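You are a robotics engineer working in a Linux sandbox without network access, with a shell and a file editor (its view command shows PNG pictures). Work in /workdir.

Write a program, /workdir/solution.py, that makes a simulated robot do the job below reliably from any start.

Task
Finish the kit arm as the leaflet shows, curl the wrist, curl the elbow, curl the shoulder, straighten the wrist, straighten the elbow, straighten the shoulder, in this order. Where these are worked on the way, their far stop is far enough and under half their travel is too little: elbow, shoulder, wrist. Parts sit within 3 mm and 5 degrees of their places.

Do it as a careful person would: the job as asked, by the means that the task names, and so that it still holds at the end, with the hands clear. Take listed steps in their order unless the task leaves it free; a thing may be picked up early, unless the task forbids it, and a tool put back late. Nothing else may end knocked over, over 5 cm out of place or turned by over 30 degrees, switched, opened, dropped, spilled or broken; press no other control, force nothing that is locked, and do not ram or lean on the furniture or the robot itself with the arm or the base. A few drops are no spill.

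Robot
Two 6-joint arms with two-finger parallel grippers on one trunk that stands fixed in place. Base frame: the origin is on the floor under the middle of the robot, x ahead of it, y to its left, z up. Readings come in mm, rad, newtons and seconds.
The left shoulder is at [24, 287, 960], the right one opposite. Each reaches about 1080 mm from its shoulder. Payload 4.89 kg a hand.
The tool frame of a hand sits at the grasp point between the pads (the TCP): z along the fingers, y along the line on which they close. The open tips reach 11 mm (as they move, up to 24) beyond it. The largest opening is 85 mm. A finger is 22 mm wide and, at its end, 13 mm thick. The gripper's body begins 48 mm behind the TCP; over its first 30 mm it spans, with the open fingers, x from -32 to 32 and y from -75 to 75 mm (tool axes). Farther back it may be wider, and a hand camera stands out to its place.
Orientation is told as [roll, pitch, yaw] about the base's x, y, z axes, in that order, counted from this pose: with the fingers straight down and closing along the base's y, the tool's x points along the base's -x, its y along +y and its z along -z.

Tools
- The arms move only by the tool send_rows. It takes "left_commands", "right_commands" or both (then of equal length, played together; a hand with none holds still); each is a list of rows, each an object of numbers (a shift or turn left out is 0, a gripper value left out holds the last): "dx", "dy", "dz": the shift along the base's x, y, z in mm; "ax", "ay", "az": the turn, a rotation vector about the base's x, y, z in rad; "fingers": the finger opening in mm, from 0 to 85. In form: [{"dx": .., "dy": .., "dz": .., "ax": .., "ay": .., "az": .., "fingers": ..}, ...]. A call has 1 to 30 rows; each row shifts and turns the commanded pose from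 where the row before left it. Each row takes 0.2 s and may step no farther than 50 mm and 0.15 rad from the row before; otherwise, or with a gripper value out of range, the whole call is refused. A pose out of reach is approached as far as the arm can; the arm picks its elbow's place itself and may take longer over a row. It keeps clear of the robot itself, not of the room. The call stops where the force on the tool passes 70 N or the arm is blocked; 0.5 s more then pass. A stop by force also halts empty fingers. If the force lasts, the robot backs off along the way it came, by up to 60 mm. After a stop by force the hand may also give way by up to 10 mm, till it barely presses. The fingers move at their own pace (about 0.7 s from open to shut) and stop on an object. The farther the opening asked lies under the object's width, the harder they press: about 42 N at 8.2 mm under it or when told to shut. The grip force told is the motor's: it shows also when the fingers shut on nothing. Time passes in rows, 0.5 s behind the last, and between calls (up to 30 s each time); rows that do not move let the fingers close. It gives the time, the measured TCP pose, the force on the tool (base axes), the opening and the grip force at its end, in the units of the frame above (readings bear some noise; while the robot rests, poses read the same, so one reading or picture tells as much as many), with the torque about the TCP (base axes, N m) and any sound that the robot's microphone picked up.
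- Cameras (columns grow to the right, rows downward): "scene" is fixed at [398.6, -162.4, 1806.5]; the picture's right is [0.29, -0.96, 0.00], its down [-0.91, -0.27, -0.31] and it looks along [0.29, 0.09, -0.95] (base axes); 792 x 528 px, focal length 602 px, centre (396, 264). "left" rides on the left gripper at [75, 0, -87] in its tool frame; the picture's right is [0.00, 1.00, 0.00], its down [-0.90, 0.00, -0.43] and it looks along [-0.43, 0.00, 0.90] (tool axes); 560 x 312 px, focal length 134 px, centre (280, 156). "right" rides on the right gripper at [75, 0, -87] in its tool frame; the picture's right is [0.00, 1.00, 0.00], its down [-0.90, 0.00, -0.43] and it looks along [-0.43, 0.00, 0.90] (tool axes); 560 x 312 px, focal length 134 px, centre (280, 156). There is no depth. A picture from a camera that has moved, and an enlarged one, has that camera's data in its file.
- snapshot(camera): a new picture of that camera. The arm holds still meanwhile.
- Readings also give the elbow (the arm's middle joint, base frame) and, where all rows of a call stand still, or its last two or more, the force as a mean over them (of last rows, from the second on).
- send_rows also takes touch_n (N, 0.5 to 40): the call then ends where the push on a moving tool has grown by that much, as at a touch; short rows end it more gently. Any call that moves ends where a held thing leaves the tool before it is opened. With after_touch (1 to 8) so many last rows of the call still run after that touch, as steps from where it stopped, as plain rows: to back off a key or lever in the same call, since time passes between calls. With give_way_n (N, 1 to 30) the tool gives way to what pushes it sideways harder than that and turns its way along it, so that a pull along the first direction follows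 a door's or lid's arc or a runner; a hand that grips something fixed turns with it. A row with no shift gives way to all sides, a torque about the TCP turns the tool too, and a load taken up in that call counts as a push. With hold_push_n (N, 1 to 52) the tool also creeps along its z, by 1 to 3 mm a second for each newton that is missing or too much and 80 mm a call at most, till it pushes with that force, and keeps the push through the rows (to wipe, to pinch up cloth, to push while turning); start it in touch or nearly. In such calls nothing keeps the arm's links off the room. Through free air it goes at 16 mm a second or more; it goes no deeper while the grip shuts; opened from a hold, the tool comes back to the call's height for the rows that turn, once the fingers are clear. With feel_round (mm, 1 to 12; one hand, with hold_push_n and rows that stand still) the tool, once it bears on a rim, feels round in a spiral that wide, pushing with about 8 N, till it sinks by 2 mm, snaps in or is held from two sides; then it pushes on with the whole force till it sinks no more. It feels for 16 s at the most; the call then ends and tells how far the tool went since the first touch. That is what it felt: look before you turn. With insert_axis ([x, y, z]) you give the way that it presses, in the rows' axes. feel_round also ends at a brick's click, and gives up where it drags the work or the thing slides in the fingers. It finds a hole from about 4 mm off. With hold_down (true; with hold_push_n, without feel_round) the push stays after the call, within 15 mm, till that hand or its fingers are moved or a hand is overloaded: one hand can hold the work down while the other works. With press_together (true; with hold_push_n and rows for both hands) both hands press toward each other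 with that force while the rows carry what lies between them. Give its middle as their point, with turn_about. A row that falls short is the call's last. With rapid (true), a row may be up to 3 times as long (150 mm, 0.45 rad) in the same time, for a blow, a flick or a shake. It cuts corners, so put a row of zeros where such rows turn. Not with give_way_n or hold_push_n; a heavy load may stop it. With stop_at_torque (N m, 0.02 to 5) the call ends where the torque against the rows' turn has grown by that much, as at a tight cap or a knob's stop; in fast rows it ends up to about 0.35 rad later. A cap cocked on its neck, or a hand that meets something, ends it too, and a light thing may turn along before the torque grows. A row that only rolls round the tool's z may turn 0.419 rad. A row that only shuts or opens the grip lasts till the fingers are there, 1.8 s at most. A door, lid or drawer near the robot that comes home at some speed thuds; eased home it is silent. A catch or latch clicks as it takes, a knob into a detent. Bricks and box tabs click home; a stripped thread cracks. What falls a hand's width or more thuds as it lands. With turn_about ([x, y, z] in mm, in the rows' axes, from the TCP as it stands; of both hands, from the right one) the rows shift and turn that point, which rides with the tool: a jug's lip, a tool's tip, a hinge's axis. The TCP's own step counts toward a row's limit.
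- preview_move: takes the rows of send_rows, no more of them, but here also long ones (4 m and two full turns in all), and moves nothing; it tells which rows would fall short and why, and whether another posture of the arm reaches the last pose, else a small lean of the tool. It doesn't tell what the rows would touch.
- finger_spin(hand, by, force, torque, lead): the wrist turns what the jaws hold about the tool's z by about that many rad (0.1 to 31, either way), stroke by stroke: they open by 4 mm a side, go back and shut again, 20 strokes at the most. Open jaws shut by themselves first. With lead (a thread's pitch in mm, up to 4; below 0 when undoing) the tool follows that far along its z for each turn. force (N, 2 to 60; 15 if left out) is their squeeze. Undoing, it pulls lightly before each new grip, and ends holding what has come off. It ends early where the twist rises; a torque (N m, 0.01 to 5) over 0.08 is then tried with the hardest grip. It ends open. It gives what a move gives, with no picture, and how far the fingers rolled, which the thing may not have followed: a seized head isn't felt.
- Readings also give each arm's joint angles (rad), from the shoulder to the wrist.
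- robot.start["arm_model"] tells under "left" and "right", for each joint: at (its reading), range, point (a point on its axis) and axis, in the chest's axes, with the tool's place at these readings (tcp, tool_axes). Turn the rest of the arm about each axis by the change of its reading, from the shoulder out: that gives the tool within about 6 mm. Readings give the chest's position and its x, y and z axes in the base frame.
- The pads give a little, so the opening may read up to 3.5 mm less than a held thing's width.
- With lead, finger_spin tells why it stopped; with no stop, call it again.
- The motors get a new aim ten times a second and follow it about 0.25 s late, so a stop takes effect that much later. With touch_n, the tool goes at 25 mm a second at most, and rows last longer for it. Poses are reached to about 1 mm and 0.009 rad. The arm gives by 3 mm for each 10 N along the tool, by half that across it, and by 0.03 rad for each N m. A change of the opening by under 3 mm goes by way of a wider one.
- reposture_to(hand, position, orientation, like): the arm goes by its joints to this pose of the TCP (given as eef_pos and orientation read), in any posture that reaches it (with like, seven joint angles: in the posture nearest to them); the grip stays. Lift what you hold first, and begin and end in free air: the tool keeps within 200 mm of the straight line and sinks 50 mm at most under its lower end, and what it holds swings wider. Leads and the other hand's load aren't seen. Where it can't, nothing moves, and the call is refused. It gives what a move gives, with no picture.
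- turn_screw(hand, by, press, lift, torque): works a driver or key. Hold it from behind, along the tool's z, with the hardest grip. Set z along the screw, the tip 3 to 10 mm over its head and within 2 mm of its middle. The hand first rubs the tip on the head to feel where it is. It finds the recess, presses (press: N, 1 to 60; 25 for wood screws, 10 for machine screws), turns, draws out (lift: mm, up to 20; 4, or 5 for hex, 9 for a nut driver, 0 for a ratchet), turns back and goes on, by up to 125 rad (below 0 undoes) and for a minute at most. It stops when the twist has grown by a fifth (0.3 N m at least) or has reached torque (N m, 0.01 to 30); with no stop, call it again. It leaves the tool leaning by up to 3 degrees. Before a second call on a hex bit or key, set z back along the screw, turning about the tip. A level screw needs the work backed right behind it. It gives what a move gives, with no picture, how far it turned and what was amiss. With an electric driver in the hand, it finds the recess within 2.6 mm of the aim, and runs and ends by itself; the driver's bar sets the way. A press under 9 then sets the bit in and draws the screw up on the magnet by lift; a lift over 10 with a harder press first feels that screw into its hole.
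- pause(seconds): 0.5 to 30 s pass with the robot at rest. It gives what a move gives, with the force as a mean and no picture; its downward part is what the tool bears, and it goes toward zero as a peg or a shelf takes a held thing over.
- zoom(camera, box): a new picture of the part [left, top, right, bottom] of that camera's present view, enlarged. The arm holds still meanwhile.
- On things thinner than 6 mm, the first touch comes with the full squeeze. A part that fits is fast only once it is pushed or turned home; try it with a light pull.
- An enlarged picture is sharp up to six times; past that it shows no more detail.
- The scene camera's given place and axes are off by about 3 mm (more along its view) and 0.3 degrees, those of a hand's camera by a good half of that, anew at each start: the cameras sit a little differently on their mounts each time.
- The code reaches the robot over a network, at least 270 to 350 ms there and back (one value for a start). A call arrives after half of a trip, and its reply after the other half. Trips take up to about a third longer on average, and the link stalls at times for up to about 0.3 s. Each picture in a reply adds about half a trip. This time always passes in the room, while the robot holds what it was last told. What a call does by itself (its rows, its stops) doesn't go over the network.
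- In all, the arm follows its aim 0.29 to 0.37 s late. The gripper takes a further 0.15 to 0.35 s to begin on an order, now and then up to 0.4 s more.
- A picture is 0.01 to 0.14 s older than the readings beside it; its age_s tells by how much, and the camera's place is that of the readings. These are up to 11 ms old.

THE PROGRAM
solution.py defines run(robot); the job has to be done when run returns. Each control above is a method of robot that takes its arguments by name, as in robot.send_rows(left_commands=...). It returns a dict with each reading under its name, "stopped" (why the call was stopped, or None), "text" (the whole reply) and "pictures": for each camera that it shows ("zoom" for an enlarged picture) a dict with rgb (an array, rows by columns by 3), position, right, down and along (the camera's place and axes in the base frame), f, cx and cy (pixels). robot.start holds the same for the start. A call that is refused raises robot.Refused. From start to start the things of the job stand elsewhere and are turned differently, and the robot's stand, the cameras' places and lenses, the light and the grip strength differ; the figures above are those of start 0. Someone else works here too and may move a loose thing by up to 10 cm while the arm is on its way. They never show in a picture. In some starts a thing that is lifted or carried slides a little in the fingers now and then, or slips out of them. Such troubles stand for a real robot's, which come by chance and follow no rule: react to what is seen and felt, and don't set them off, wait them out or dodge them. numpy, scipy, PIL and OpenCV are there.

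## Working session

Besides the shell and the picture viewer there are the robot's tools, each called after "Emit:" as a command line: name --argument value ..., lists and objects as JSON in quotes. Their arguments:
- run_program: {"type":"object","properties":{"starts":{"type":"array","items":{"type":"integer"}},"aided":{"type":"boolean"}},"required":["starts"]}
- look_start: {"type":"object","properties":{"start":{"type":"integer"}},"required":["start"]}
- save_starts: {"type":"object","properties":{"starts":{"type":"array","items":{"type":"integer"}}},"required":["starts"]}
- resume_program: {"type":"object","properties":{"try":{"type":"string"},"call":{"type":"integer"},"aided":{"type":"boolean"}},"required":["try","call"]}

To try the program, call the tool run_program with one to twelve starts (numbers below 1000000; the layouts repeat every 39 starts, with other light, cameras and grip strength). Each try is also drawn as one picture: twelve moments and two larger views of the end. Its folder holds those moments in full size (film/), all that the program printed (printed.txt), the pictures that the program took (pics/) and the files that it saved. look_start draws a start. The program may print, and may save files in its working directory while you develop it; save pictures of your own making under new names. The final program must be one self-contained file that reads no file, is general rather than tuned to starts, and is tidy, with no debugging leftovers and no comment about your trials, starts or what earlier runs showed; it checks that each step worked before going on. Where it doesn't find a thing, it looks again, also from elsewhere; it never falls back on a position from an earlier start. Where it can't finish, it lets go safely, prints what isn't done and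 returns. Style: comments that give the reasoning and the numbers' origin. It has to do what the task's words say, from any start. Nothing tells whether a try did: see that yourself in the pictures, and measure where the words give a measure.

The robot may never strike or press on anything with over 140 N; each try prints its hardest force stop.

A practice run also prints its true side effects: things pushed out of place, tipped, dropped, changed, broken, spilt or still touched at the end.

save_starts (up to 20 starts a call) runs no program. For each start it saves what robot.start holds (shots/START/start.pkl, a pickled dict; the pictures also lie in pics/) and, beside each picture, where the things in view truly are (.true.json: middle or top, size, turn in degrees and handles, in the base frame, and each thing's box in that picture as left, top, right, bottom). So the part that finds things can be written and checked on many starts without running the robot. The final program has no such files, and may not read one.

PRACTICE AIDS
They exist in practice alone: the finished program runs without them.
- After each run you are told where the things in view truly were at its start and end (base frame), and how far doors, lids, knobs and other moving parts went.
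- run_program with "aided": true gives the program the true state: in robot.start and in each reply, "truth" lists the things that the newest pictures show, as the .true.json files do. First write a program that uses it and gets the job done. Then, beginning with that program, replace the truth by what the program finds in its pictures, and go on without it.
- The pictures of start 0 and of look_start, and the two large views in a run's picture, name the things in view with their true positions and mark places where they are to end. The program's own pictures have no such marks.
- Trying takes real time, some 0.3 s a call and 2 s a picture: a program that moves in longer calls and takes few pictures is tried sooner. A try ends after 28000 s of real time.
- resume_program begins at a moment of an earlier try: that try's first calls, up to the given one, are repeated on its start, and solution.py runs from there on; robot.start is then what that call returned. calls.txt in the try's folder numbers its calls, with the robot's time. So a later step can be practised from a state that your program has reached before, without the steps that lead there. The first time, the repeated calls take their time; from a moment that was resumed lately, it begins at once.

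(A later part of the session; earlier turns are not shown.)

```bash
cd /workdir; sed -n 270,306p src/g_job.py; cat src/f_plan.py
```

```text
                    if self.inspect(part, place):
                        return
                    rejected.append(place)
        raise Trouble(f"the {part.name} is not to be seen")

    def inspect(self, part, place, floor=0.):
        """Looks for the part closely at that place (kit frame), from two sides, and tells whether it is there."""
        spot, others = [carry(self.kit.pose, place)], self.seen(part)
        views = [self.stand_before(place, 230, heading * DEG).look(spot, 55) for heading in (-35, 45)]
        before, results = (part.pose, part.parent), []
        for rest in part.rests(30):
            for _, pose in self.search(part, views[:1], around(place, 20), [rest], (3, 3, 3, 6, 6, 6), floor, keep=2):
                # It may lie on something; the second picture tells how far along the first one's line of sight.
                part.parent, pose = None, self.kit.pose @ pose
                sight = views[0].eye()[:3, 3] - carry(pose, part.shape.middle)
                choose(part, [moved(pose, up * sight / sight[2]) for up in range(-3, 25, 3)], views, [part], others)
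                share = self.refine(part, views, (3, 3, 3, 8, 8, 6), 3)
                # More edges borne out are more proof. What hovers over all else, or sinks into it, can't be.
                edges = sum(found.count for found in find_edges([part], views, others, .4))
                gap = min(thing.shape.distance(carry(inv(thing.world()), part.corners()), np.zeros(64)).min()
                          for thing in others + self.room[:1])
                results.append((edges * (share - .3 - .05 * max(gap - 2, -gap - 4, 0)), share, part.pose))
        _, share, pose = max(results, key=lambda result: result[0])
        part.known = share > .45
        part.pose, part.parent = (pose, self.kit) if part.known else before
        return part.known

    def confirm(self, part):
        """Measures the part from just above its grip, and tells whether it is still there."""
        view = self.hand.camera.look(part.corners(), 14)
        before = inv(self.kit.pose) @ part.world()
        corners = carry(before, part.shape.box)
        area, floor = around(corners.mean(0), 10), corners[:, 2].min()
        merit, pose = self.search(part, [view], area, [lying(part.shape, before)], floor=floor)[0]
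        part.known = merit > .9
        if part.known:
            part.pose, part.parent = nearest([pose @ same for same in part.alike], before), self.kit


# ---------------------------------------------------------------- planning

Grip = namedtuple("Grip", "hand pose width opening")     # pose: of the tool, in the gripped thing's frame
TRAVEL_ROOM = 12.      # mm kept on the way; the arm strays by up to 5 and cuts corners
FINGER_ROOM = .6       # mm kept by the fingers at a grip, where the hand is placed to 0.4
CRUISE = 62.           # mm over the table: above the tallest loose part, wherever it may have been pushed
OVERSHOOT = 4 * DEG    # pads and arm give by some 3 degrees, so the hand aims this far past a joint's stop
STAND_OFF = 55.        # mm from which a grip is approached and to which the hand withdraws
BACK = shift(z=-STAND_OFF)


def clearance(hand, poses, gap, things, load=None):
    """The least distance (mm) of hand, load and arm from the things and from the robot, at each pose.

    The other arm is taken to be parked. A pose out of reach gives -99.
    """
    poses = np.reshape(poses, (-1, 4, 4))
    joints, arm = posture(hand.side, poses)
    least = np.full(len(poses), -99.)
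    able = joint_room(joints) > 0
    if not able.any():
        return least
    poses, arm = poses[able], arm[able]
    balls = hand_balls(gap)
    if load is not None:
        balls = np.vstack([balls, np.c_[load, np.zeros(len(load))]])
    body = balls[:, 3] > 0
    tool = balls[:, :3] @ poses[:, :3, :3].transpose(0, 2, 1) + poses[:, None, :3, 3]
    # Beyond the fingers' ends the model is rougher and errors are larger: 3 mm more, 8 for the arm.
    centres = np.concatenate([tool, arm[:, 4:]], 1)
    radii = np.broadcast_to(np.r_[balls[:, 3] + 3 * body, ARM_RADII[4:] + 8], centres.shape[:2])
    gaps = [thing.shape.distance(carry(inv(thing.world()), centres), radii).min(1) - thing.doubt for thing in things]
    gaps.append(TRUNK.distance(centres, radii).min(1))

    def apart(a, a_radii, b, b_radii):
        return (norm(a[:, :, None] - b[:, None], axis=3) - a_radii[:, None] - b_radii).min((1, 2))

    parked = shift(y=-2 * hand.park[1, 3]) @ hand.park
    other = np.concatenate([posture(-hand.side, parked)[1], [carry(parked, [[0, 0, -60]])]], 1)
    outer = np.r_[body, np.ones(len(ARM_RADII) - 4, bool)]
    gaps.append(apart(centres[:, outer], radii[0, outer], other, np.r_[ARM_RADII, 110]))
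    gaps.append(apart(tool[:, body], balls[body, 3], arm[:, :13], ARM_RADII[:13] - 15))
    least[able] = np.min(gaps, 0)
    return least


def sweep(hand, a, b, stride):
    """A straight way from a to b. The tool rolls the long way round if joint 6 would pass its end."""
    poses = line(a, b, stride)
    end = np.unwrap(posture(hand.side, [a, *poses])[0][:, 5])[-1]
    if abs(end) < math.pi:
        return poses
    roll = step_between(a, b)[1] @ b[:3, 2] - hand.side * math.copysign(2 * math.pi, end)
    unrolled = b @ turn(z=-roll)
    poses = line(a, unrolled, stride, fewest=math.ceil((norm(step_between(a, unrolled)[1]) + abs(roll)) / .13))
    return [pose @ turn(z=roll * (k + 1) / len(poses)) for k, pose in enumerate(poses)]


def route(hand, start, goal, gaps, things, load=None):
    """The corners of a short clear way, or None.

    Ways grow from both ends through poses strewn over the straight line, the least detour first.
    A short way is also a low one, so what slips out of the fingers does not fall far.
    """
    def room(poses):
        return np.min([clearance(hand, poses, gap, things, load) for gap in gaps], 0)

    def apart(poses, other):
        return norm(np.array(poses)[..., :3, 3] - other[:3, 3], axis=-1)

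    def fits(poses):
        # An end may be closer to something than a way should be; the way then draws off from it.
        need = np.minimum(*(least + apart(poses, end) / 10 for end, least in zip((start, goal), tightest)))
        return room(poses) > need.clip(None, TRAVEL_ROOM)

    def clear(a, b):
        poses = sweep(hand, a, b, 12)
        return fits(poses[len(poses) // 2 % 5::5]).all() and fits(poses).all()

    tightest = room([start, goal]).clip(-8) - 1
    if clear(start, goal):
        return [start, goal]
    dice, straight = np.random.default_rng(0), [start, *sweep(hand, start, goal, 12)]
    spots = []
    for size in np.geomspace(20, 260, 250):
        pose = straight[round((len(straight) - 1) * min(max(dice.uniform(-.4, 1.4), 0), 1))]
        x, y, z = dice.normal(0, .8 * size, 3)
        spots.append(moved(pose @ turn(*dice.normal(0, size / 1500, 3)), [x, y, abs(z)]))
    trees = [[start]], [[goal]]
    for spot in sorted(itertools.compress(spots, fits(spots)), key=lambda spot: apart([start, goal], spot).sum()):
        halves = []
        for tree in trees:
            closest = np.argsort(apart([way[-1] for way in tree], spot))[:2]
            halves.append(next((tree[k] + [spot] for k in sorted({0, *closest}) if clear(tree[k][-1], spot)), None))
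            if halves[-1]:
                tree.append(halves[-1])
        if all(halves):
            way = halves[0] + halves[1][-2::-1]
            for k in range(len(way) - 2, 0, -1):     # corners that are not needed go
                if clear(way[k - 1], way[k + 1]):
                    del way[k]
            return way
    return None


def part_grips(part):
    """All grips on a part as (cost, width, pose): across it or lengthwise, at any tilt about that line.

    hold is how far the part's grip point lies inside the rim of the pads. A tilted pad gets a
    better hold on a flat part with its corner, so it may also be set aside.
    """
    grips = []
    for axis, tilt, flip in itertools.product((0, 1), range(-180, 180, 10), (0, 1)):
        width = part.shape.size[1 - axis]
        way = shift(z=part.grip_height) @ turn(z=axis * math.pi / 2) @ turn(y=tilt * DEG) @ FINGERS_DOWN
        for hold in (12, 9, 7, 5, 4):
            for aside in {0, max(11 - hold, 0), -max(11 - hold, 0)} if tilt else {0}:
                pose = way @ shift(aside, 0, hold - tip_reach(width)) @ turn(z=flip * math.pi)
                grips.append((5 / hold + .6 * axis + .4 * (aside != 0), width, pose))
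    return grips


def plan_transfer(hands, part, goals, things, slack):
    """The best grip that takes the part to one of the goals (cost, pose), with that goal; or None.

    hands holds (cost, hand). The fingers open by slack mm more than the part's width.
    """
    here, options = part.world(), []
    for (hand_cost, hand), (goal_cost, goal) in itertools.product(hands, goals):
        costs, widths, poses = map(np.array, zip(*part.grips))
        ends = here @ poses, goal @ poses
        tilts = np.arccos([-end[:, 2, 2].clip(-1, 1) for end in ends])
        room = np.min([joint_room(posture(hand.side, moved(end, [0, 0, up]))[0]) for end in ends for up in (0, 30)], 0)
        costs = costs + hand_cost + goal_cost + tilts.sum(0) + 5 * (.3 - room).clip(0)
        # The pads have to close level, or one of them would meet the table first.
        usable = (tilts.max(0) < 62 * DEG) & (room > 0) & (abs(ends[0][:, 2, 1]) < .3)
        options += [(costs[k], Grip(hand, poses[k], widths[k], min(widths[k] + slack, 85)), goal)
                    for k in np.flatnonzero(usable)]
    close_by = [thing for thing in things if thing.shape is not NEIGHBOURS]
    verdicts = {}

    def clear(grip, place):
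        key = grip.hand, grip.pose.tobytes(), place.tobytes()
        if key not in verdicts:
            pose = place @ grip.pose
            verdicts[key] = all(clearance(grip.hand, poses, gap, close_by).min() > FINGER_ROOM for gap, poses in (
                (grip.width, pose), (grip.opening, [pose, *line(pose, pose @ BACK, 8)]),
                (grip.width, line(pose, part.over(place) @ grip.pose, 8))))
        return verdicts[key]

    options = (option[1:] for option in sorted(options, key=lambda option: option[0]))
    options = ((grip, goal) for grip, goal in options if clear(grip, here) and clear(grip, goal))
    for grip, goal in itertools.islice(options, 12):
        ends = part.over(here) @ grip.pose, part.over(goal) @ grip.pose
        if route(grip.hand, *ends, [grip.width], things, carry(inv(grip.pose), part.shape.box)):
            return grip, goal
    return None


def plan_bend(hands, link, goal, things):
    """The best grip for turning a link toward the goal angle, with the angle that it gets to; or None.

    Pads on the link's front and back steer its angle best. Pads on its sides let it swivel by a few
    degrees, but that grip can come from above where the other would bring the wrist down to the table.
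    """
    start = link.angle
    angles = np.linspace(start, goal, math.ceil(abs(goal - start) / (7 * DEG)) + 1)
    others = [thing for thing in things if thing is not link]
    options = []
    for (hand_cost, hand), axis, hold in itertools.product(hands, (0, 1), (10, 2)):
        width = link.widths[axis]
        poses = np.array([shift(z=link.grip_height) @ turn(z=axis * math.pi / 2) @ turn(y=tilt * DEG) @ FINGERS_DOWN
                          @ shift(z=hold - tip_reach(width)) @ turn(z=flip)
                          for tilt in range(-170, 181, 10) for flip in (0, math.pi)])
        least, last = np.full(len(poses), .3), None
        for angle in angles:
            link.angle = angle
            tool = link.world() @ poses
            joints, gaps = posture(hand.side, tool)[0], clearance(hand, tool, width, others)
            going = gaps > 1.5
            if last is not None:
                going &= abs(joints - last).max(1) < .6      # no joint has to jump or swing wide
            poses, tool, last = poses[going], tool[going], joints[going]
            least = np.min([least[going], joint_room(last), gaps[going] / 12], 0)    # 0.3 rad are worth 3.6 mm
            free = np.ones(len(poses), bool)                 # whether the open hand can come and go here
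            for back, room in (0, 2), (STAND_OFF, 8), (15, 2), (35, 2):
                free[free] = clearance(hand, tool[free] @ shift(z=-back), width + 16, things) > room
            if angle == goal:
                link.angle = goal + math.copysign(OVERSHOOT, goal - start)
                free[free] = clearance(hand, link.world() @ poses[free], width, others) > -2
            if angle == start:
                poses, last, least = poses[free], last[free], least[free]
            else:
                left = abs(goal - angle) / abs(goal - start)
                options += [(hand_cost + axis + 1 / hold + 2 * (left > 0) + 4 * left - 4 * least[n],
                             Grip(hand, poses[n], width, width + 16), angle) for n in np.flatnonzero(free)]
    link.angle = start
    return min(options, key=lambda option: option[0])[1:] if options else None


def vantage(hand, point, distance, heading, lean, things):
    """A clear pose from which the hand's camera sees the point about so; or None.

    heading is the way the camera faces; with no lean the fingers point straight down. The point
    lies 17 degrees off the tool's axis, where the open fingers hide nothing of what is around it.
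    """
    sight = hand.camera.pose[:3, 3] + distance * np.array([-math.sin(17 * DEG), 0, math.cos(17 * DEG)])
    changes = sorted(itertools.product(np.arange(-9, 9) * 20 * DEG, np.arange(-2, 4) * 12 * DEG, (0, 70, 140)),
                     key=lambda change: abs(change[0]) + 2 * abs(change[1]) + change[2] / 90)
    poses = [shift(*point) @ turn(z=heading + more) @ turn(y=-lean - tilt) @ FINGERS_DOWN @ shift(*-sight)
             @ shift(z=-back) for more, tilt, back in changes]
    usable = clearance(hand, poses, 85, things) > TRAVEL_ROOM + 3
    usable &= joint_room(posture(hand.side, poses)[0]) > .05
    return next(itertools.compress(poses, usable), None)
```

```bash
cd /workdir; cat src/a_frames.py src/b_shapes.py src/e_hand.py
```

```text
"""Finishes the kit arm and works its three joints from stop to stop.

Things are found by sliding their outlines over the pictures, and measured by fitting their edges.
Grips and paths are chosen by trying many against a model of the robot and of what stands around it.
"""
import itertools
import math
from collections import namedtuple

import cv2
import numpy as np
from scipy.spatial import ConvexHull
from scipy.spatial.transform import Rotation

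DEG = math.pi / 180
inv = np.linalg.inv
norm = np.linalg.norm


class Trouble(Exception):
    """A step did not work; the text tells what was seen or felt."""


# ---------------------------------------------------------------- frames
# A pose is a 4 x 4 matrix. Lengths are in mm, angles in rad.

def shift(x=0., y=0., z=0.):
    pose = np.eye(4)
    pose[:3, 3] = x, y, z
    return pose


def turn(x=0., y=0., z=0.):
    pose = np.eye(4)
    pose[:3, :3] = Rotation.from_rotvec([x, y, z]).as_matrix()
    return pose


def carry(pose, points):
    return np.asarray(points, float) @ pose[:3, :3].T + pose[:3, 3]


def moved(pose, by):
    """The pose shifted along the base's axes."""
    return shift(*by) @ pose


def step_between(a, b):
    """Shift and rotation vector, in the base's axes, that take pose a to pose b."""
    return b[:3, 3] - a[:3, 3], Rotation.from_matrix(b[:3, :3] @ a[:3, :3].T).as_rotvec()


def near(a, b, distance, angle):
    way, spin = step_between(a, b)
    return norm(way) < distance and norm(spin) < angle


def nearest(poses, other):
    """That one of the poses which is turned least from the other."""
    return min(poses, key=lambda pose: norm(step_between(pose, other)[1]))


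def line(a, b, stride, swing=.13, fewest=1):
    """Poses from a (left out) to b, at most stride mm and swing rad apart."""
    way, spin = step_between(a, b)
    count = max(fewest, math.ceil(norm(way) / stride), math.ceil(norm(spin) / swing))
    share = np.arange(1, count + 1)[:, None] / count
    poses = np.tile(np.eye(4), (count, 1, 1))
    poses[:, :3, :3] = Rotation.from_rotvec(share * spin).as_matrix() @ a[:3, :3]
    poses[:, :3, 3] = a[:3, 3] + share * way
    return list(poses)


FINGERS_DOWN = turn(y=math.pi)     # the tool's axes at orientation [0, 0, 0]

# ---------------------------------------------------------------- shapes

def rect(x, y, length, width, z):
    return [(x + a * length / 2, y + b * width / 2, z) for a, b in ((-1, -1), (1, -1), (1, 1), (-1, 1))]


def block(x, y, length, width, low, high):
    return rect(x, y, length, width, low) + rect(x, y, length, width, high)


def circle(radius, corners):
    return [(radius * math.cos(a), radius * math.sin(a)) for a in np.arange(corners) * 2 * math.pi / corners]


def drum(x, y, radius, low, high, corners=20):
    return [(x + a, y + b, z) for a, b in circle(radius, corners) for z in (low, high)]


def walls(x, y, length, width, thick, low, high):
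    return [solid for s in (-1, 1) for solid in (
        block(x + s * (length - thick) / 2, y, thick, width, low, high),
        block(x, y + s * (width - thick) / 2, length, thick, low, high))]


def cheeks(inner, outer, *ends):
    """The two side plates of a link; each end is a disc (height, radius) about the x axis."""
    return [[(s * x, a, z + b) for z, radius in ends for a, b in circle(radius, 20) for x in (inner, outer)]
            for s in (-1, 1)]


def pillow(length, width, height, radius):
    """A block with all its edges rounded."""
    ball = np.array([v for v in itertools.product((0, .42, 1), repeat=3) if max(v) == 1])
    core = np.array([length, width, height]) / 2 - radius
    corner = core + radius * ball / norm(ball, axis=1)[:, None]
    return np.vstack([corner * signs for signs in itertools.product((-1, 1), repeat=3)]) + [0, 0, height / 2]


class Shape:
    """Convex solids and flat marks on them, with points sampled along all their edges."""

    def __init__(self, solids, marks=(), spacing=1.):
        self.solids = [np.array(solid, float) for solid in solids]
        self.marks = [np.array(mark, float) for mark in marks]
        self.planes = []
        edges = []
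        for corners in self.solids:
            hull = ConvexHull(corners)
            self.planes.append(np.unique(hull.equations.round(5), axis=0))
            for face, k in itertools.product(range(len(hull.simplices)), range(3)):
                other = hull.neighbors[face, k]
                sides = hull.equations[[face, other], :3]
                if face < other and sides[0] @ sides[1] < .9999:
                    edges.append((*corners[np.delete(hull.simplices[face], k)], sides))
        for corners in self.marks:                   # listed anticlockwise, seen from outside
            out = np.cross(corners[1] - corners[0], corners[2] - corners[1])
            edges += [(a, b, np.array([out, out]) / norm(out)) for a, b in zip(corners, np.roll(corners, -1, 0))]
        samples = []
        for a, b, sides in edges:
            length = norm(b - a)
            count = max(1, round(length / spacing))
            samples += [(a + (b - a) * (k + .5) / count, (b - a) / length, sides, length / count / spacing)
                        for k in range(count)]
        self.points, self.tangents, self.sides, self.weights = map(np.array, zip(*samples))
        # An edge that bends by under 35 degrees belongs to a round face and shows only as an outline.
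        bend = (self.sides[:, 0] * self.sides[:, 1]).sum(1)
        self.sharp = (bend < math.cos(35 * DEG)) | (bend > .99995)
        # The box around the shape reaches down to the origin: pins too thin to draw stand there.
        corners = np.vstack(self.solids)
        self.low, self.high = corners.min(0).clip(None, [np.inf, np.inf, 0]), corners.max(0)
        self.middle, self.size = (self.low + self.high) / 2, self.high - self.low
        self.bounds = np.array([(solid.min(0), solid.max(0)) for solid in self.solids])
        self.box = np.array(list(itertools.product(*np.linspace(self.low, self.high, 4).T)))

    def hides(self, eye, points):
        """Which of the points lie behind a solid, seen from the eye (all in the shape's frame)."""
        hidden = np.zeros(len(points), bool)
        for planes in self.planes:
            out = points @ planes[:, :3].T + planes[:, 3] + .15       # a point on a face is outside
            rate = (eye - points) @ planes[:, :3].T + 1e-9
            cross = -out / rate
            hidden |= np.where(rate < 0, cross, 0).max(1) < np.where(rate > 0, cross, 1).min(1).clip(None, 1)
        return hidden

    def distance(self, points, radii):
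        """How far each ball is from the shape (below 0: in it); beyond 25 mm, from the box around it."""
        def from_box(low, high, points):
            out = np.maximum(np.maximum(low - points, points - high), 0)
            return np.sqrt(np.einsum("...i,...i", out, out))

        gaps = from_box(self.low, self.high, points) - radii
        close = gaps < 25
        if close.any():
            points, radii = points[close], radii[close]
            each = from_box(self.bounds[:, None, 0], self.bounds[:, None, 1], points) - radii
            for k in np.flatnonzero(each.min(1) < 25):
                beyond = (self.planes[k][:, :3] @ points.T + self.planes[k][:, 3:]).max(0)
                each[k] = np.where(beyond < 0, beyond - radii, np.maximum(each[k], beyond - radii))
            gaps[close] = each.min(0)
        return gaps

    def edges_seen(self, eye):
        """Which samples show as an edge from the eye (in the shape's frame)."""
        sight = eye - self.points
        facing = (self.sides * sight[:, None]).sum(2) / norm(sight, axis=1)[:, None]
        seen = np.where(self.sharp, facing.max(1) > .1, facing.prod(1) < 0)
        seen[seen] = ~self.hides(eye, self.points[seen])
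        return seen


class Thing:
    """A shape at a pose, told in the frame of its parent: another thing, a hand, or the base (None)."""

    def __init__(self, shape, pose, parent=None, screened=True):
        self.shape, self.pose, self.parent = shape, pose, parent
        self.known = True
        self.screened = screened                     # whether the fingers may hide it
        self.doubt = 0.                              # mm of room that the fingers leave it beyond the usual

    def world(self, view=None):
        return self.pose if self.parent is None else self.parent.world(view) @ self.pose

    def attach(self, parent):
        self.pose, self.parent = inv(parent.world()) @ self.world(), parent

    def corners(self):
        return carry(self.world(), self.shape.box)

    def root(self):
        return self.parent.root() if self.parent else self

    def rides_on(self, other):
        return self is other or isinstance(self.parent, Thing) and self.parent.rides_on(other)


# The kit's sizes were measured in close pictures taken from many sides.
# Kit frame: origin on the table under the arm, x along the joints' axes and away from the
# table's front edge, y toward the end of the plate that carries the tray.
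PLATE = Shape(
    [block(0, 45, 159.7, 229.8, 0, 6.5), block(-35, 105, 53.6, 71.7, 6.5, 9.6)]      # plate, white board
    + [block(-35 + s * 18, 105, 4.5, 43.5, 9.6, 18.1) for s in (-1, 1)]               # its two sockets
    + walls(40, 105, 44.1, 75.1, 3, 6.5, 15.1)                                        # battery tray
    + [drum(0, 0, 50, 6.5, 10.2, 48), drum(0, 0, 42.9, 10.2, 55.4, 48), block(0, 0, 33, 19, 55.4, 95)],
    [rect(-35, 139, 24, 4, 9.7)], spacing=1.5)                                        # yellow mark
# Each link has its origin on its own pivot and stands upright along z.
UPPER_ARM = Shape(cheeks(18.5, 22, (0, 17), (59, 12))
                  + [block(0, 0, 37, 25, 27, 56), block(0, 0, 23.4, 17.3, 56, 94)], spacing=1.5)
FOREARM = Shape(cheeks(13, 16, (0, 11), (44, 9))
                + [block(0, 0, 26, 16, 20, 53), block(0, 0, 14, 11.5, 53, 76.5)], spacing=1.5)
CUP = Shape(cheeks(8.4, 11, (0, 6.9), (8, 6.9)) + [block(0, 0, 22.3, 29.7, 12.6, 17.5)]
            + walls(0, 0, 19.1, 29.8, 3, 17.5, 26.9), spacing=.7)
# Each loose part has its origin under its middle, x along its length and z up as it is mounted.
BATTERY = Shape([pillow(68, 37, 19, 5.3)], [rect(s * 20, 0, 6.1, 27.15, 19.2) for s in (-1, 1)])
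BOARD = Shape([block(0, 0, 59.7, 45.8, 8.5, 10.1)]
              + [solid for s in (-1, 1) for solid in (
                  block(6, s * 6.35, 31.8, 4.6, 10.1, 18.7),                          # sockets
                  drum(-20.1, s * 11, 3.9, 10.1, 18),                                 # capacitors
                  block(0, s * 18, 40.6, 2.5, 6, 8.5))],                              # pin strips
              [rect(-27.9, 0, 3.4, 24.1, 10.6)])                                      # yellow strip
RECEIVER = Shape([block(0, 0, 36, 16, 8.5, 10.1), block(0, 0, 17.7, 9.9, 10.1, 15.1)]
                 + [block(s * 14.1, 0, 4, 6, 10.1, 11.1) for s in (-1, 1)], spacing=.7)
SERVO = Shape([block(0, 0, 23, 12.25, 0, 25.4), drum(0, 0, 2.5, 25.4, 31.3)],
              [[(s * x, -s * 6.2, z) for x, z, _ in rect(0, 17.6, 16.2, 9.2, 0)] for s in (-1, 1)], spacing=.7)
CLAW = Shape([block(0, 0, 30.2, 19.1, 0, 13.9), block(0, 0, 34.3, 19.2, 13.9, 23)]
             + [solid for s in (-1, 1) for solid in (
                 rect(s * 11.6, 0, 8.9, 11.8, 23) + rect(s * 9.1, 0, 4.2, 8.2, 52),
                 block(s * 6.9, 0, 1, 7, 40.3, 51.6))], spacing=.7)

# What the hands keep off, in the kit frame and with some 10 mm to spare: the table, the wall behind
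# it, the leaflet that leans back in front of that wall, and the tall work at the next place.
FURNITURE = Shape([block(55, 450, 570, 1520, -700, 0), block(520, 0, 400, 3000, -700, 1500),
                   rect(215, 0, 220, 520, 0) + rect(255, 0, 140, 520, 275), block(55, 800, 570, 760, 0, 330)],
                  spacing=500)
NEIGHBOURS = Shape([block(55, 345, 570, 150, 0, 42)], spacing=500)                    # its small parts
# The robot's trunk and the feet of its arms, in the base frame and with 30 mm to spare.
TRUNK = Shape([block(-50, 0, 500, 1100, 0, 880)] + [drum(60, y, 100, 880, 1040, 12) for y in (-420, 420)], spacing=500)


class Hand:
    """One arm: what it last read, what it was last told, and what it holds."""

    def __init__(self, robot, name):
        self.robot, self.name, self.side = robot, name, 1 if name == "left" else -1
        self.snapped = False            # whether a catch was heard since this was last cleared
        self.read(robot.start)
        self.aim = self.pose            # rows add up on the commanded pose, not on the measured one
        self.camera = Camera(robot, name, self)
        self.surveyed = False
        self.load, self.opening = None, 85.          # the part it holds, and the gap that lets it go
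        # Here the arm is out of the other one's way and out of the scene camera's sight of the table.
        self.park = moved(FINGERS_DOWN, [300, 410 * self.side, 1200])

    def world(self, view=None):
        return view.tool if view else self.pose

    def read(self, reply):
        self.pose = np.eye(4)
        self.pose[:3, :3] = Rotation.from_euler("xyz", reply[self.name + "_orientation"]).as_matrix()
        self.pose = moved(self.pose @ FINGERS_DOWN, reply[self.name + "_eef_pos"])
        self.gap = min(max(reply[self.name + "_finger_gap"], 0.), 85.)
        self.force = np.array(reply[self.name + "_wrist_force"])
        self.snapped |= "snap" in reply["text"].partition("heard")[2]

    def send(self, poses, fingers=None, **options):
        """One row to each of the poses. Returns why the robot stopped early, or None."""
        for first in range(0, len(poses), 30):
            rows = []
            for pose in poses[first:first + 30]:
                step = np.concatenate(step_between(self.aim, pose))
                rows.append(dict(zip(("dx", "dy", "dz", "ax", "ay", "az"), map(float, step))))
                self.aim = pose
            if fingers is not None:
                rows[0]["fingers"] = float(fingers)
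            reply = self.robot.send_rows(**{self.name + "_commands": rows}, **options)
            self.read(reply)
            if reply["stopped"]:
                self.aim = self.pose
                return reply["stopped"]
        return None

    def follow(self, poses, **options):
        """Like send, for a move that should meet nothing."""
        stopped = self.send(poses, **options)
        if stopped:
            raise Trouble(f"the {self.name} hand was stopped: {stopped}")
        if not near(self.pose, self.aim, 12, .08):
            raise Trouble(f"the {self.name} hand fell short of its aim")

    def go(self, goal, stride=20., **options):
        self.follow(line(self.aim, goal, stride), **options)

    def set_fingers(self, gap):
        self.send([self.aim] * 3, fingers=min(gap, 85))

    def holds(self):
        """Whether anything is left between the fingers once they have had time to shut."""
        self.set_fingers(0)
        return self.gap > 4

    def settle(self, goal):
        """The arm comes to rest up to 3 mm and 0.01 rad from its aim; this aims off by as much.

        Each move brings a new error of some 0.5 mm, so it is no use to ask for less.
        """
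        for _ in range(5):
            way, spin = step_between(self.pose, goal)
            if abs(way).max() < .6 and norm(spin) < .008:
                break
            aim = turn(*spin * (norm(spin) > .004)) @ self.aim
            aim[:3, 3] = self.aim[:3, 3] + .7 * way
            self.go(aim)
```

```bash
cd /workdir; cat src/c_vision.py src/c2_scan.py src/d_arm.py
```

```text
# ---------------------------------------------------------------- measuring in pictures

class Camera(Thing):
    """The fixed camera, or one that rides on a hand. Fitting corrects its pose."""

    def __init__(self, robot, name, hand=None):
        self.robot, self.name, self.lens = robot, name, robot.start["pictures"][name]
        self.told = inv(hand.pose) @ self.told_place(self.lens) if hand else self.told_place(self.lens)
        super().__init__(None, self.told, hand)

    @staticmethod
    def told_place(picture):
        pose = shift(*picture["position"])
        pose[:3, :3] = Rotation.from_matrix(np.array([picture[axis] for axis in ("right", "down", "along")]).T).as_matrix()
        return pose

    def look(self, points, margin=0.):
        """An enlarged picture that holds the points, with margin mm around them."""
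        local = carry(inv(self.world()), points)
        depth = local[:, 2:].clip(20)
        size, focal = np.array(self.lens["rgb"].shape[1::-1], float), self.lens["f"]
        low, high = ([self.lens["cx"], self.lens["cy"]] + pick(focal * (local[:, :2] + pad) / depth, 0)
                     for pick, pad in ((np.min, -margin), (np.max, margin)))
        half = size / 2 * ((high - low) / size).max().clip(1 / 6, 1)     # sharp up to six times
        middle = ((low + high) / 2).clip(half, size - half)
        box = [*map(float, middle - half), *map(float, middle + half)]
        picture = self.robot.zoom(camera=self.name, box=box)["pictures"]["zoom"]
        if self.parent:                              # the hand may have crept since its last reading
            self.parent.pose = self.told_place(picture) @ inv(self.told)
        return View(picture, self)


class View:
    """A picture, with its camera and with where that camera's hand was when it was taken."""

    def __init__(self, picture, camera):
        self.rgb, self.camera, hand = picture["rgb"], camera, camera.parent
        self.focal, self.centre = picture["f"], np.array([picture["cx"], picture["cy"]])
        self.tool = hand.pose if hand else None
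        self.screens = [Thing(hand_screen(hand.gap), hand.pose)] if hand else []
        # The power lifts the edges of dark parts; the blur takes the grain off.
        self.smooth = cv2.GaussianBlur(255 * (self.rgb.astype(np.float32) / 255) ** .8, (0, 0), .7)

    def eye(self):
        return self.camera.world(self)

    def project(self, points):
        """Pixels and depths of points of the base frame."""
        local = carry(inv(self.eye()), points)
        depth = np.maximum(local[..., 2], 1.)
        return self.centre + self.focal * local[..., :2] / depth[..., None], depth

    def holds(self, pixels, border=4):
        return ((pixels > border) & (pixels < np.array(self.rgb.shape[1::-1]) - border)).all(-1)

    def off_centre(self, point):
        return abs(self.project(point)[0] / self.rgb.shape[1::-1] - .5).max()

    def edge_near(self, pixels, normals, reach):
        """Offset along each normal to the best edge within reach (pixels), and that edge's contrast."""
        steps = np.arange(-math.ceil(reach) - 2, math.ceil(reach) + 2.1, .5)
        profile = 0
        for aside in (-1.5, 0, 1.5):
            at = pixels[:, None] + steps[:, None] * normals[:, None] + aside * normals[:, None, ::-1] * [-1, 1]
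            profile = profile + cv2.remap(self.smooth, (at - .5).astype(np.float32), None, cv2.INTER_CUBIC,
                                          borderMode=cv2.BORDER_REPLICATE) / 3
        slope = norm(profile[:, 2:] - profile[:, :-2], axis=2)
        before, here, after, steps = slope[:, :-2], slope[:, 1:-1], slope[:, 2:], steps[2:-2]
        merit = here * ((here > before) & (here >= after)) * np.exp(-.85 * (steps / reach) ** 2)
        best = np.arange(len(pixels)), merit.argmax(1)
        bulge = np.minimum(before[best] - 2 * here[best] + after[best], -1e-6)
        offset = steps[best[1]] + np.clip(.25 * (before[best] - after[best]) / bulge, -.25, .25)
        return offset, np.where(merit[best] > 0, here[best], 0)


class Edges:
    """The edges of one thing that a view should show, each paired with the nearest edge in the picture."""

    def __init__(self, thing, view, others, reach):
        self.thing, self.view = thing, view
        shape, pose, eye = thing.shape, thing.world(view), view.eye()
        points = carry(pose, shape.points)
        pixels, depth = view.project(points)
        seen = view.holds(pixels) & (depth > 20) & shape.edges_seen(carry(inv(pose), eye[:3, 3]))
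        for other in others + (view.screens if thing.screened else []):
            if other is not thing and seen.any():
                back = inv(other.world(view))
                seen[seen] = ~other.shape.hides(carry(back, eye[:3, 3]), carry(back, points[seen]))
        self.count = int(seen.sum())
        if not self.count:
            return
        self.points, pixels, depth = points[seen], pixels[seen], depth[seen]
        along = view.project(self.points + .01 * shape.tangents[seen] @ pose[:3, :3].T)[0] - pixels
        self.normals = along[:, ::-1] * [1, -1] / (norm(along, axis=1)[:, None] + 1e-12)
        self.scale = view.focal / np.median(depth)                    # pixels per mm
        self.reach = max(1.5, reach * self.scale)
        self.offsets, contrast = view.edge_near(pixels, self.normals, self.reach)
        self.lengths = shape.weights[seen]
        self.trust = contrast ** 2 / (contrast ** 2 + 12 ** 2)        # grain reaches about 5 grey levels
        slant = ((pixels - view.centre) * self.normals).sum(1, keepdims=True)
        self.slopes = np.hstack([self.normals * view.focal, -slant]) @ eye[:3, :3].T / depth[:, None]

    def rates(self, free):
        """Pixels that each edge moves along its normal, per shift and turn of a thing about its own axes."""
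        sign = int(self.thing.rides_on(free)) - int(self.view.camera is free)
        pose = free.world(self.view)
        spin = np.cross(self.points - pose[:3, 3], self.slopes)
        return sign * np.hstack([self.slopes @ pose[:3, :3], spin @ pose[:3, :3]])


def find_edges(things, views, others, reach):
    found = [Edges(thing, view, [*things, *others], reach) for view in views for thing in things]
    return [edges for edges in found if edges.count]


def support(found, within):
    """The share of the edges that the pictures bear out within so many mm (or a pixel)."""
    borne = sum((e.lengths * e.trust * (abs(e.offsets) < max(1, within * e.scale))).sum() for e in found)
    return borne / (sum(e.lengths.sum() for e in found) + 10)


def choose(thing, poses, views, things, others=(), costs=0.):
    """Puts the thing at that one of the poses where the edges of all things are best borne out."""
    def merit(pose):
        thing.pose = pose
        found = find_edges(things, views, others, 2.)
        return support(found, .7) + support(found, 1.5)

    thing.pose = poses[np.argmax(np.array([merit(pose) for pose in poses]) - costs)]


def fit(things, views, free, others=(), reach=2.):
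    """Moves the free things until the edges of all things lie on those in the pictures.

    free tells for a thing or camera how far it may be off, along (mm) and about (degrees) its own
    axes; 0 holds it. The others only hide edges. reach (mm) is how far edges are looked for at first.
    Returns the support of the first thing: 0.5 to 0.85 where it is there, under 0.4 where it is not.
    """
    stiffness = 1 / (np.concatenate([np.multiply(s, [1, 1, 1, DEG, DEG, DEG]) for s in free.values()]) + 1e-6) ** 2
    gone = np.zeros(len(stiffness))
    for reach in [reach * .7 ** k for k in range(12) if reach * .7 ** k > .4] + [.4, .4]:
        found = find_edges(things, views, others, reach)
        if not found:
            break
        rates = np.vstack([np.hstack([edges.rates(thing) for thing in free]) for edges in found])
        offsets = np.concatenate([edges.offsets for edges in found])
        weights = np.concatenate([edges.trust * edges.lengths for edges in found])
        slack = np.concatenate([np.full(edges.count, max(.5, edges.reach / 4)) for edges in found])
        step = np.zeros_like(gone)
        for _ in range(6):
            # Cauchy weights let edges that belong to something else fall out. Neighbouring
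            # samples err together, so ten of them count as one.
            weighted = rates.T * (weights / (slack ** 2 + (offsets - rates @ step) ** 2) / 10)
            step = np.linalg.solve(weighted @ rates + np.diag(stiffness), weighted @ offsets - stiffness * gone)
        gone += step
        for thing, (x, y, z, *spin) in zip(free, step.reshape(-1, 6)):
            thing.pose = thing.pose @ shift(x, y, z) @ turn(*spin)
    return support([edges for edges in found if edges.thing is things[0]], .3)


# ---------------------------------------------------------------- searching in pictures

def likeness(rgb, colour):
    """How much each pixel looks like the colour (0 to 1). Glare pales a colour but keeps its hue."""
    rgb, colour = np.asarray(rgb, np.float32), np.array(colour, np.float32)
    grey = rgb.mean(-1)
    tint, wanted = (rgb - grey[..., None]) / (grey[..., None] + 20), colour - colour.mean()
    strength = norm(tint, axis=-1)
    if norm(wanted) > 1:
        hue = tint @ wanted / norm(wanted) / (strength + 1e-6)
        return ((hue - .75) / .2).clip(0, 1) * (strength / .3).clip(0, 1)
    shade = (grey - 75) / 40 if colour[0] > 128 else (115 - grey) / 40
    return shade.clip(0, 1) * (2 - strength / .2).clip(0, 1)


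def flat_map(views, frame, cells, cell, colour, known):
    """Lays views from one eye flat on the frame's x-y plane.

    Returns 9 layers: how clearly an edge runs in each of 8 directions (below 0: it runs across),
    and the likeness to the colour. Edges that the known things account for are left out.
    """
    grid = np.stack(np.meshgrid(np.arange(cells[0]), np.arange(cells[1]), [0], indexing="ij"), -1)[:, :, 0]
    points = carry(frame, grid * cell)
    layers = np.zeros((9, *cells), np.float32)
    for view in views:
        pixels, depth = view.project(points)
        inside = view.holds(pixels, 5)
        if not inside.any():
            continue
        blur = .35 * cell * view.focal / np.median(depth[inside])
        flat = cv2.remap(cv2.GaussianBlur(view.smooth, (0, 0), blur), (pixels - .5).astype(np.float32), None,
                         cv2.INTER_LINEAR, borderMode=cv2.BORDER_REPLICATE)
        dx, dy = (cv2.Sobel(flat, -1, *order) / 8 for order in ((0, 1), (1, 0)))
        # Doubled angles make an edge count the same whichever side is the brighter one.
        run = -((dx + 1j * dy) ** 2).sum(2) / ((dx * dx + dy * dy).sum(2) + 2.5 ** 2)
        layers[:8, inside] = (run[inside] * np.exp(-1j * np.arange(8) * math.pi / 4)[:, None]).real
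        layers[8, inside] = likeness(255 * (flat[inside] / 255) ** 1.25, colour)
    eye = carry(inv(frame), views[0].eye()[:3, 3])
    explained = np.zeros(cells, np.uint8)
    for thing in known:
        spots = np.rint(outline(thing.shape, inv(frame) @ thing.world(), eye)[0] / cell).astype(int)
        explained[tuple(spots[((spots >= 0) & (spots < cells)).all(1)].T)] = 1
    layers[:8] *= 1 - cv2.dilate(explained, np.ones((5, 5), np.uint8))
    return layers


def outline(shape, pose, eye):
    """Where the shape's edges fall on the plane z = 0, seen from the eye, and their layers in a flat map."""
    seen = shape.edges_seen(carry(inv(pose), eye))
    rays = carry(pose, [shape.points[seen], shape.points[seen] + .01 * shape.tangents[seen]]) - eye
    spots, beside = eye[:2] - eye[2] * rays[..., :2] / np.minimum(rays[..., 2:], -1)
    return spots, np.rint(np.arctan2(*(beside - spots).T[::-1]) * 8 / math.pi).astype(int) % 8


def scan(views, frame, area, shape, rests, colour, known=(), cell=1.):
    """Slides the shape over the area ((x from, to), (y from, to)) of the frame's x-y plane.

    It is tried in each of the rests at every turn. Returns the 8 best matches as (score, pose).
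    """
    radius = norm(shape.size) / 2
    level = min(shape.size[2] / 2, 26)
    rim = math.ceil(2 * radius / cell)
    low, span = np.array(area)[:, 0], np.diff(area)[:, 0]
    corner = frame @ shift(*(low - rim * cell), level)
    inner = np.ceil(span / cell).astype(int)
    layers = flat_map(views, corner, tuple(inner + 2 * rim), cell, colour, known)
    eye = carry(inv(corner), views[0].eye()[:3, 3])
    # One template serves as far as the changing line of sight shifts its top by 2 cells;
    # turns are so close that its far corner is off by as much.
    tiles = np.ceil(inner / (4 * eye[2] / level)).astype(int)
    tile = -(-inner // tiles)
    layers = np.pad(layers, ((0, 0), (0, tiles[0]), (0, tiles[1])))
    windows = np.lib.stride_tricks.sliding_window_view(layers, tile, (1, 2))
    turns = np.linspace(0, 2 * math.pi, max(24, round(math.pi * radius / 2 / cell / 2) * 2), endpoint=False)
    matches = []
    for first in itertools.product(*(rim + np.arange(n) * size for n, size in zip(tiles, tile))):
        centre = np.array(first) + tile // 2
        for rest, angle in itertools.product(rests, turns):
            pose = shift(*centre * cell, -level) @ turn(z=angle) @ rest
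            spots, runs = outline(shape, pose, eye)
            some = slice(None, None, len(spots) // 120 + 1)
            spots, runs = spots[some] / cell - centre, runs[some]
            middle, count = spots.mean(0), len(spots)
            rings = [middle + scale * (spots[::4] - middle) for scale in (.7, 1.6)]
            rows, columns = (np.rint(np.vstack([spots, *rings])).astype(int).clip(-rim, rim - 1) + first).T
            inside, outside = np.split(windows[8, rows[count:], columns[count:]], 2)
            edges = windows[runs, rows[:count], columns[:count]]
            # Print and borders offer many long lines that run one way, so the weaker of the
            # template's two directions counts most.
            lengthwise = (runs - np.bincount(runs).argmax() + 1) % 8 < 3
            weaker = np.min([edges[way].mean(0) for way in (lengthwise, ~lengthwise) if way.any()], 0)
            score = .7 * weaker + .3 * edges.mean(0) + .3 * (inside - .3 * outside).mean(0)
            best = np.unravel_index(score.argmax(), score.shape)
            matches.append((score[best], corner @ moved(pose, [*(best - tile // 2) * cell, 0])))
    distinct = []
    for score, pose in sorted(matches, key=lambda match: -match[0]):
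        if len(distinct) < 8 and not any(near(pose, other, 10 * cell, .5) for _, other in distinct):
            distinct.append((score, pose))
    return distinct


def changes(old, new, height):
    """The points at that height where two pictures of the fixed camera differ, the largest patch first."""
    gain = np.median((old.smooth + 1) / (new.smooth + 1), (0, 1))
    differs = abs(cv2.GaussianBlur(old.smooth - gain * new.smooth, (0, 0), 1.2)).max(2) > 10     # grain stays under 5
    patches = cv2.morphologyEx(differs.astype(np.uint8), cv2.MORPH_CLOSE, np.ones((5, 5), np.uint8))
    _, _, sizes, middles = cv2.connectedComponentsWithStats(patches)
    order = [k + 1 for k in np.argsort(-sizes[1:, cv2.CC_STAT_AREA]) if sizes[k + 1, cv2.CC_STAT_AREA] > 25]
    eye = new.eye()
    rays = np.c_[(middles[order] - new.centre) / new.focal, np.ones(len(order))] @ eye[:3, :3].T
    return eye[:3, 3] + rays * (height - eye[2, 3]) / rays[:, 2:]


# ---------------------------------------------------------------- the robot's body
# Link lengths and joint ranges are those of robot.start["arm_model"]; the ranges are cut by
# 0.1 rad or more, and joint 5 keeps off 0 and pi, where the wrist would have to flip.
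JOINT_LOW = np.array([-2.8, -1.5, .25, -1., .25, -2.95])
JOINT_HIGH = np.array([2.8, 1.8, 2.7, 4.6, 2.8, 2.95])
# Balls that cover an arm: 4 on the upper arm, 8 on the forearm, 10 on the wrist.
ARM_RADII = np.array([65] * 5 + [55] + [50] * 4 + [62] * 4 + [54] * 4 + [50] * 2 + [44] * 2, float)


def tip_reach(gap):
    """How far the finger tips stand beyond the TCP: they swing on 57.5 mm links, 11 mm when open."""
    return math.sqrt(57.5 ** 2 - (gap / 2 - 5.7) ** 2) - 33


def posture(side, poses):
    """Joint angles and the centres of the arm's balls at each tool pose (side: left 1, right -1).

    This is the posture that the robot starts in and keeps: elbow up, wrist ahead of the forearm.
    """
    def dot(a, b):
        return (a * b).sum(-1)

    poses = np.reshape(poses, (-1, 4, 4))
    base, up = np.array([60., 420 * side, 960]), np.array([0., 0, 1])
    tool_x, tool_z = poses[:, :3, 0], poses[:, :3, 2]
    wrist = poses[:, :3, 3] - 242 * tool_z - base
    heading = np.arctan2(wrist[:, 1], wrist[:, 0]) + side * np.arcsin((134 / norm(wrist[:, :2], axis=1)).clip(0, 1))
    ahead = np.stack([np.cos(heading), np.sin(heading), 0 * heading], 1)
    inward = side * np.cross(ahead, up)
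    link = side * np.cross(inward, tool_z)
    link /= norm(link, axis=1)[:, None] + 1e-9
    knee = wrist - 100 * link
    end = knee - 134 * inward
    bend = np.arccos(((dot(end, end) - 425 ** 2 - 392 ** 2) / (2 * 425 * 392)).clip(-1, 1))
    lean = np.arctan2(dot(end, ahead), end[:, 2]) - np.arctan2(392 * np.sin(bend), 425 + 392 * np.cos(bend))
    elbow = 425 * (np.sin(lean)[:, None] * ahead + np.cos(lean)[:, None] * up)
    joints = np.stack([-side * heading, lean, bend, lean + bend - np.arctan2(-link[:, 2], dot(link, ahead)),
                       np.arccos(dot(tool_z, inward).clip(-1, 1)),
                       side * np.arctan2(dot(np.cross(link, tool_x), tool_z), -dot(link, tool_x))], 1)
    balls = ([138 * inward + k / 3 * elbow for k in range(4)] + [elbow + k / 6 * (end - elbow) for k in range(7)]
             + [end - 30 * inward, end + 67 * inward, knee, knee - 25 * link, knee + 50 * link]
             + [wrist + k * tool_z for k in (0, -25, 40, 70, 100, 120)])
    return joints, base + np.stack(balls, 1)


def joint_room(joints):
    """How far (rad) the joint nearest to its limit is from it; below 0 the pose is out of reach."""
    return np.minimum(joints - JOINT_LOW, JOINT_HIGH - joints).min(-1)


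def hand_balls(gap):
    """Balls (x, y, z, radius in the tool frame) that cover a hand; on the fingers they are points."""
    tip, inner = tip_reach(gap), gap / 2
    half = [(x, inner + y, tip - z, 0) for x in (-11, 11) for y in (0, 13) for z in (0, 5, 11, 18, 26, 35)]
    half += [(x, inner + y, tip, 0) for x in (-5.5, 0, 5.5) for y in (0, 6.5, 13)]
    half += [(x, inner + 6.5, tip, 0) for x in (-11, 11)]
    # The inner link swings with the finger; the outer one stays spread even when the hand is shut.
    inner_link = np.linspace((7, inner + 7.5, tip - 44.3, 8), (12, 13.2, -77.5, 10), 6)
    outer_link = np.linspace((6, 68.5, -41, 9), (6, 62.5, -88, 9), 5)
    half += [(s * x, y, z, r) for x, y, z, r in (*inner_link, *outer_link) for s in (-1, 1)]
    half += [(0, inner + 16, tip - 47, 10), (0, inner + 25.5, tip - 51, 10)]                 # the finger's heel
    half += [(0, 10, -68, 23), (0, 22, -87, 25), (0, 48, -83, 13)]                          # palm
    rest = [(82, 0, -100, 26), (55, 0, -115, 18), (-41, 0, -95, 23), (-41, 0, -112, 23)]    # camera, mount, plug
    return np.array(half + [(x, -y, z, r) for x, y, z, r in half] + rest, float)


def hand_screen(gap):
    """What the fingers and their links hide from the hand's own camera."""
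    tip = tip_reach(gap)
    return Shape([solid for s in (-1, 1) for solid in (
        block(0, s * (gap / 2 + 6.7), 23.5, 15, tip - 45, tip + .7),
        block(0, s * (gap / 2 + 16), 40, 36, tip - 52, tip - 36) + block(0, s * 35, 42, 70, -90, -89),
        block(0, s * 66, 28, 22, -97, -34))], spacing=50)


def finger_ends(gap):
    """The fingers as the hand's camera sees them: 22 mm wide with 5 mm corners, 1.6 mm of rubber on 5.1 of metal."""
    tip = tip_reach(gap) - .33
    rim = [(s * (6 + 5 * math.cos(a)), tip - 5 + 5 * math.sin(a))
           for s in (-1, 1) for a in np.linspace(0, math.pi / 2, 5)] + [(-11, tip - 37.4), (11, tip - 37.4)]
    return Shape([[(x, s * (gap / 2 + y), z) for x, z in rim for y in layer]
                  for s in (-1, 1) for layer in ((.07, 1.6), (1.6, 6.7))], spacing=1.4)
```

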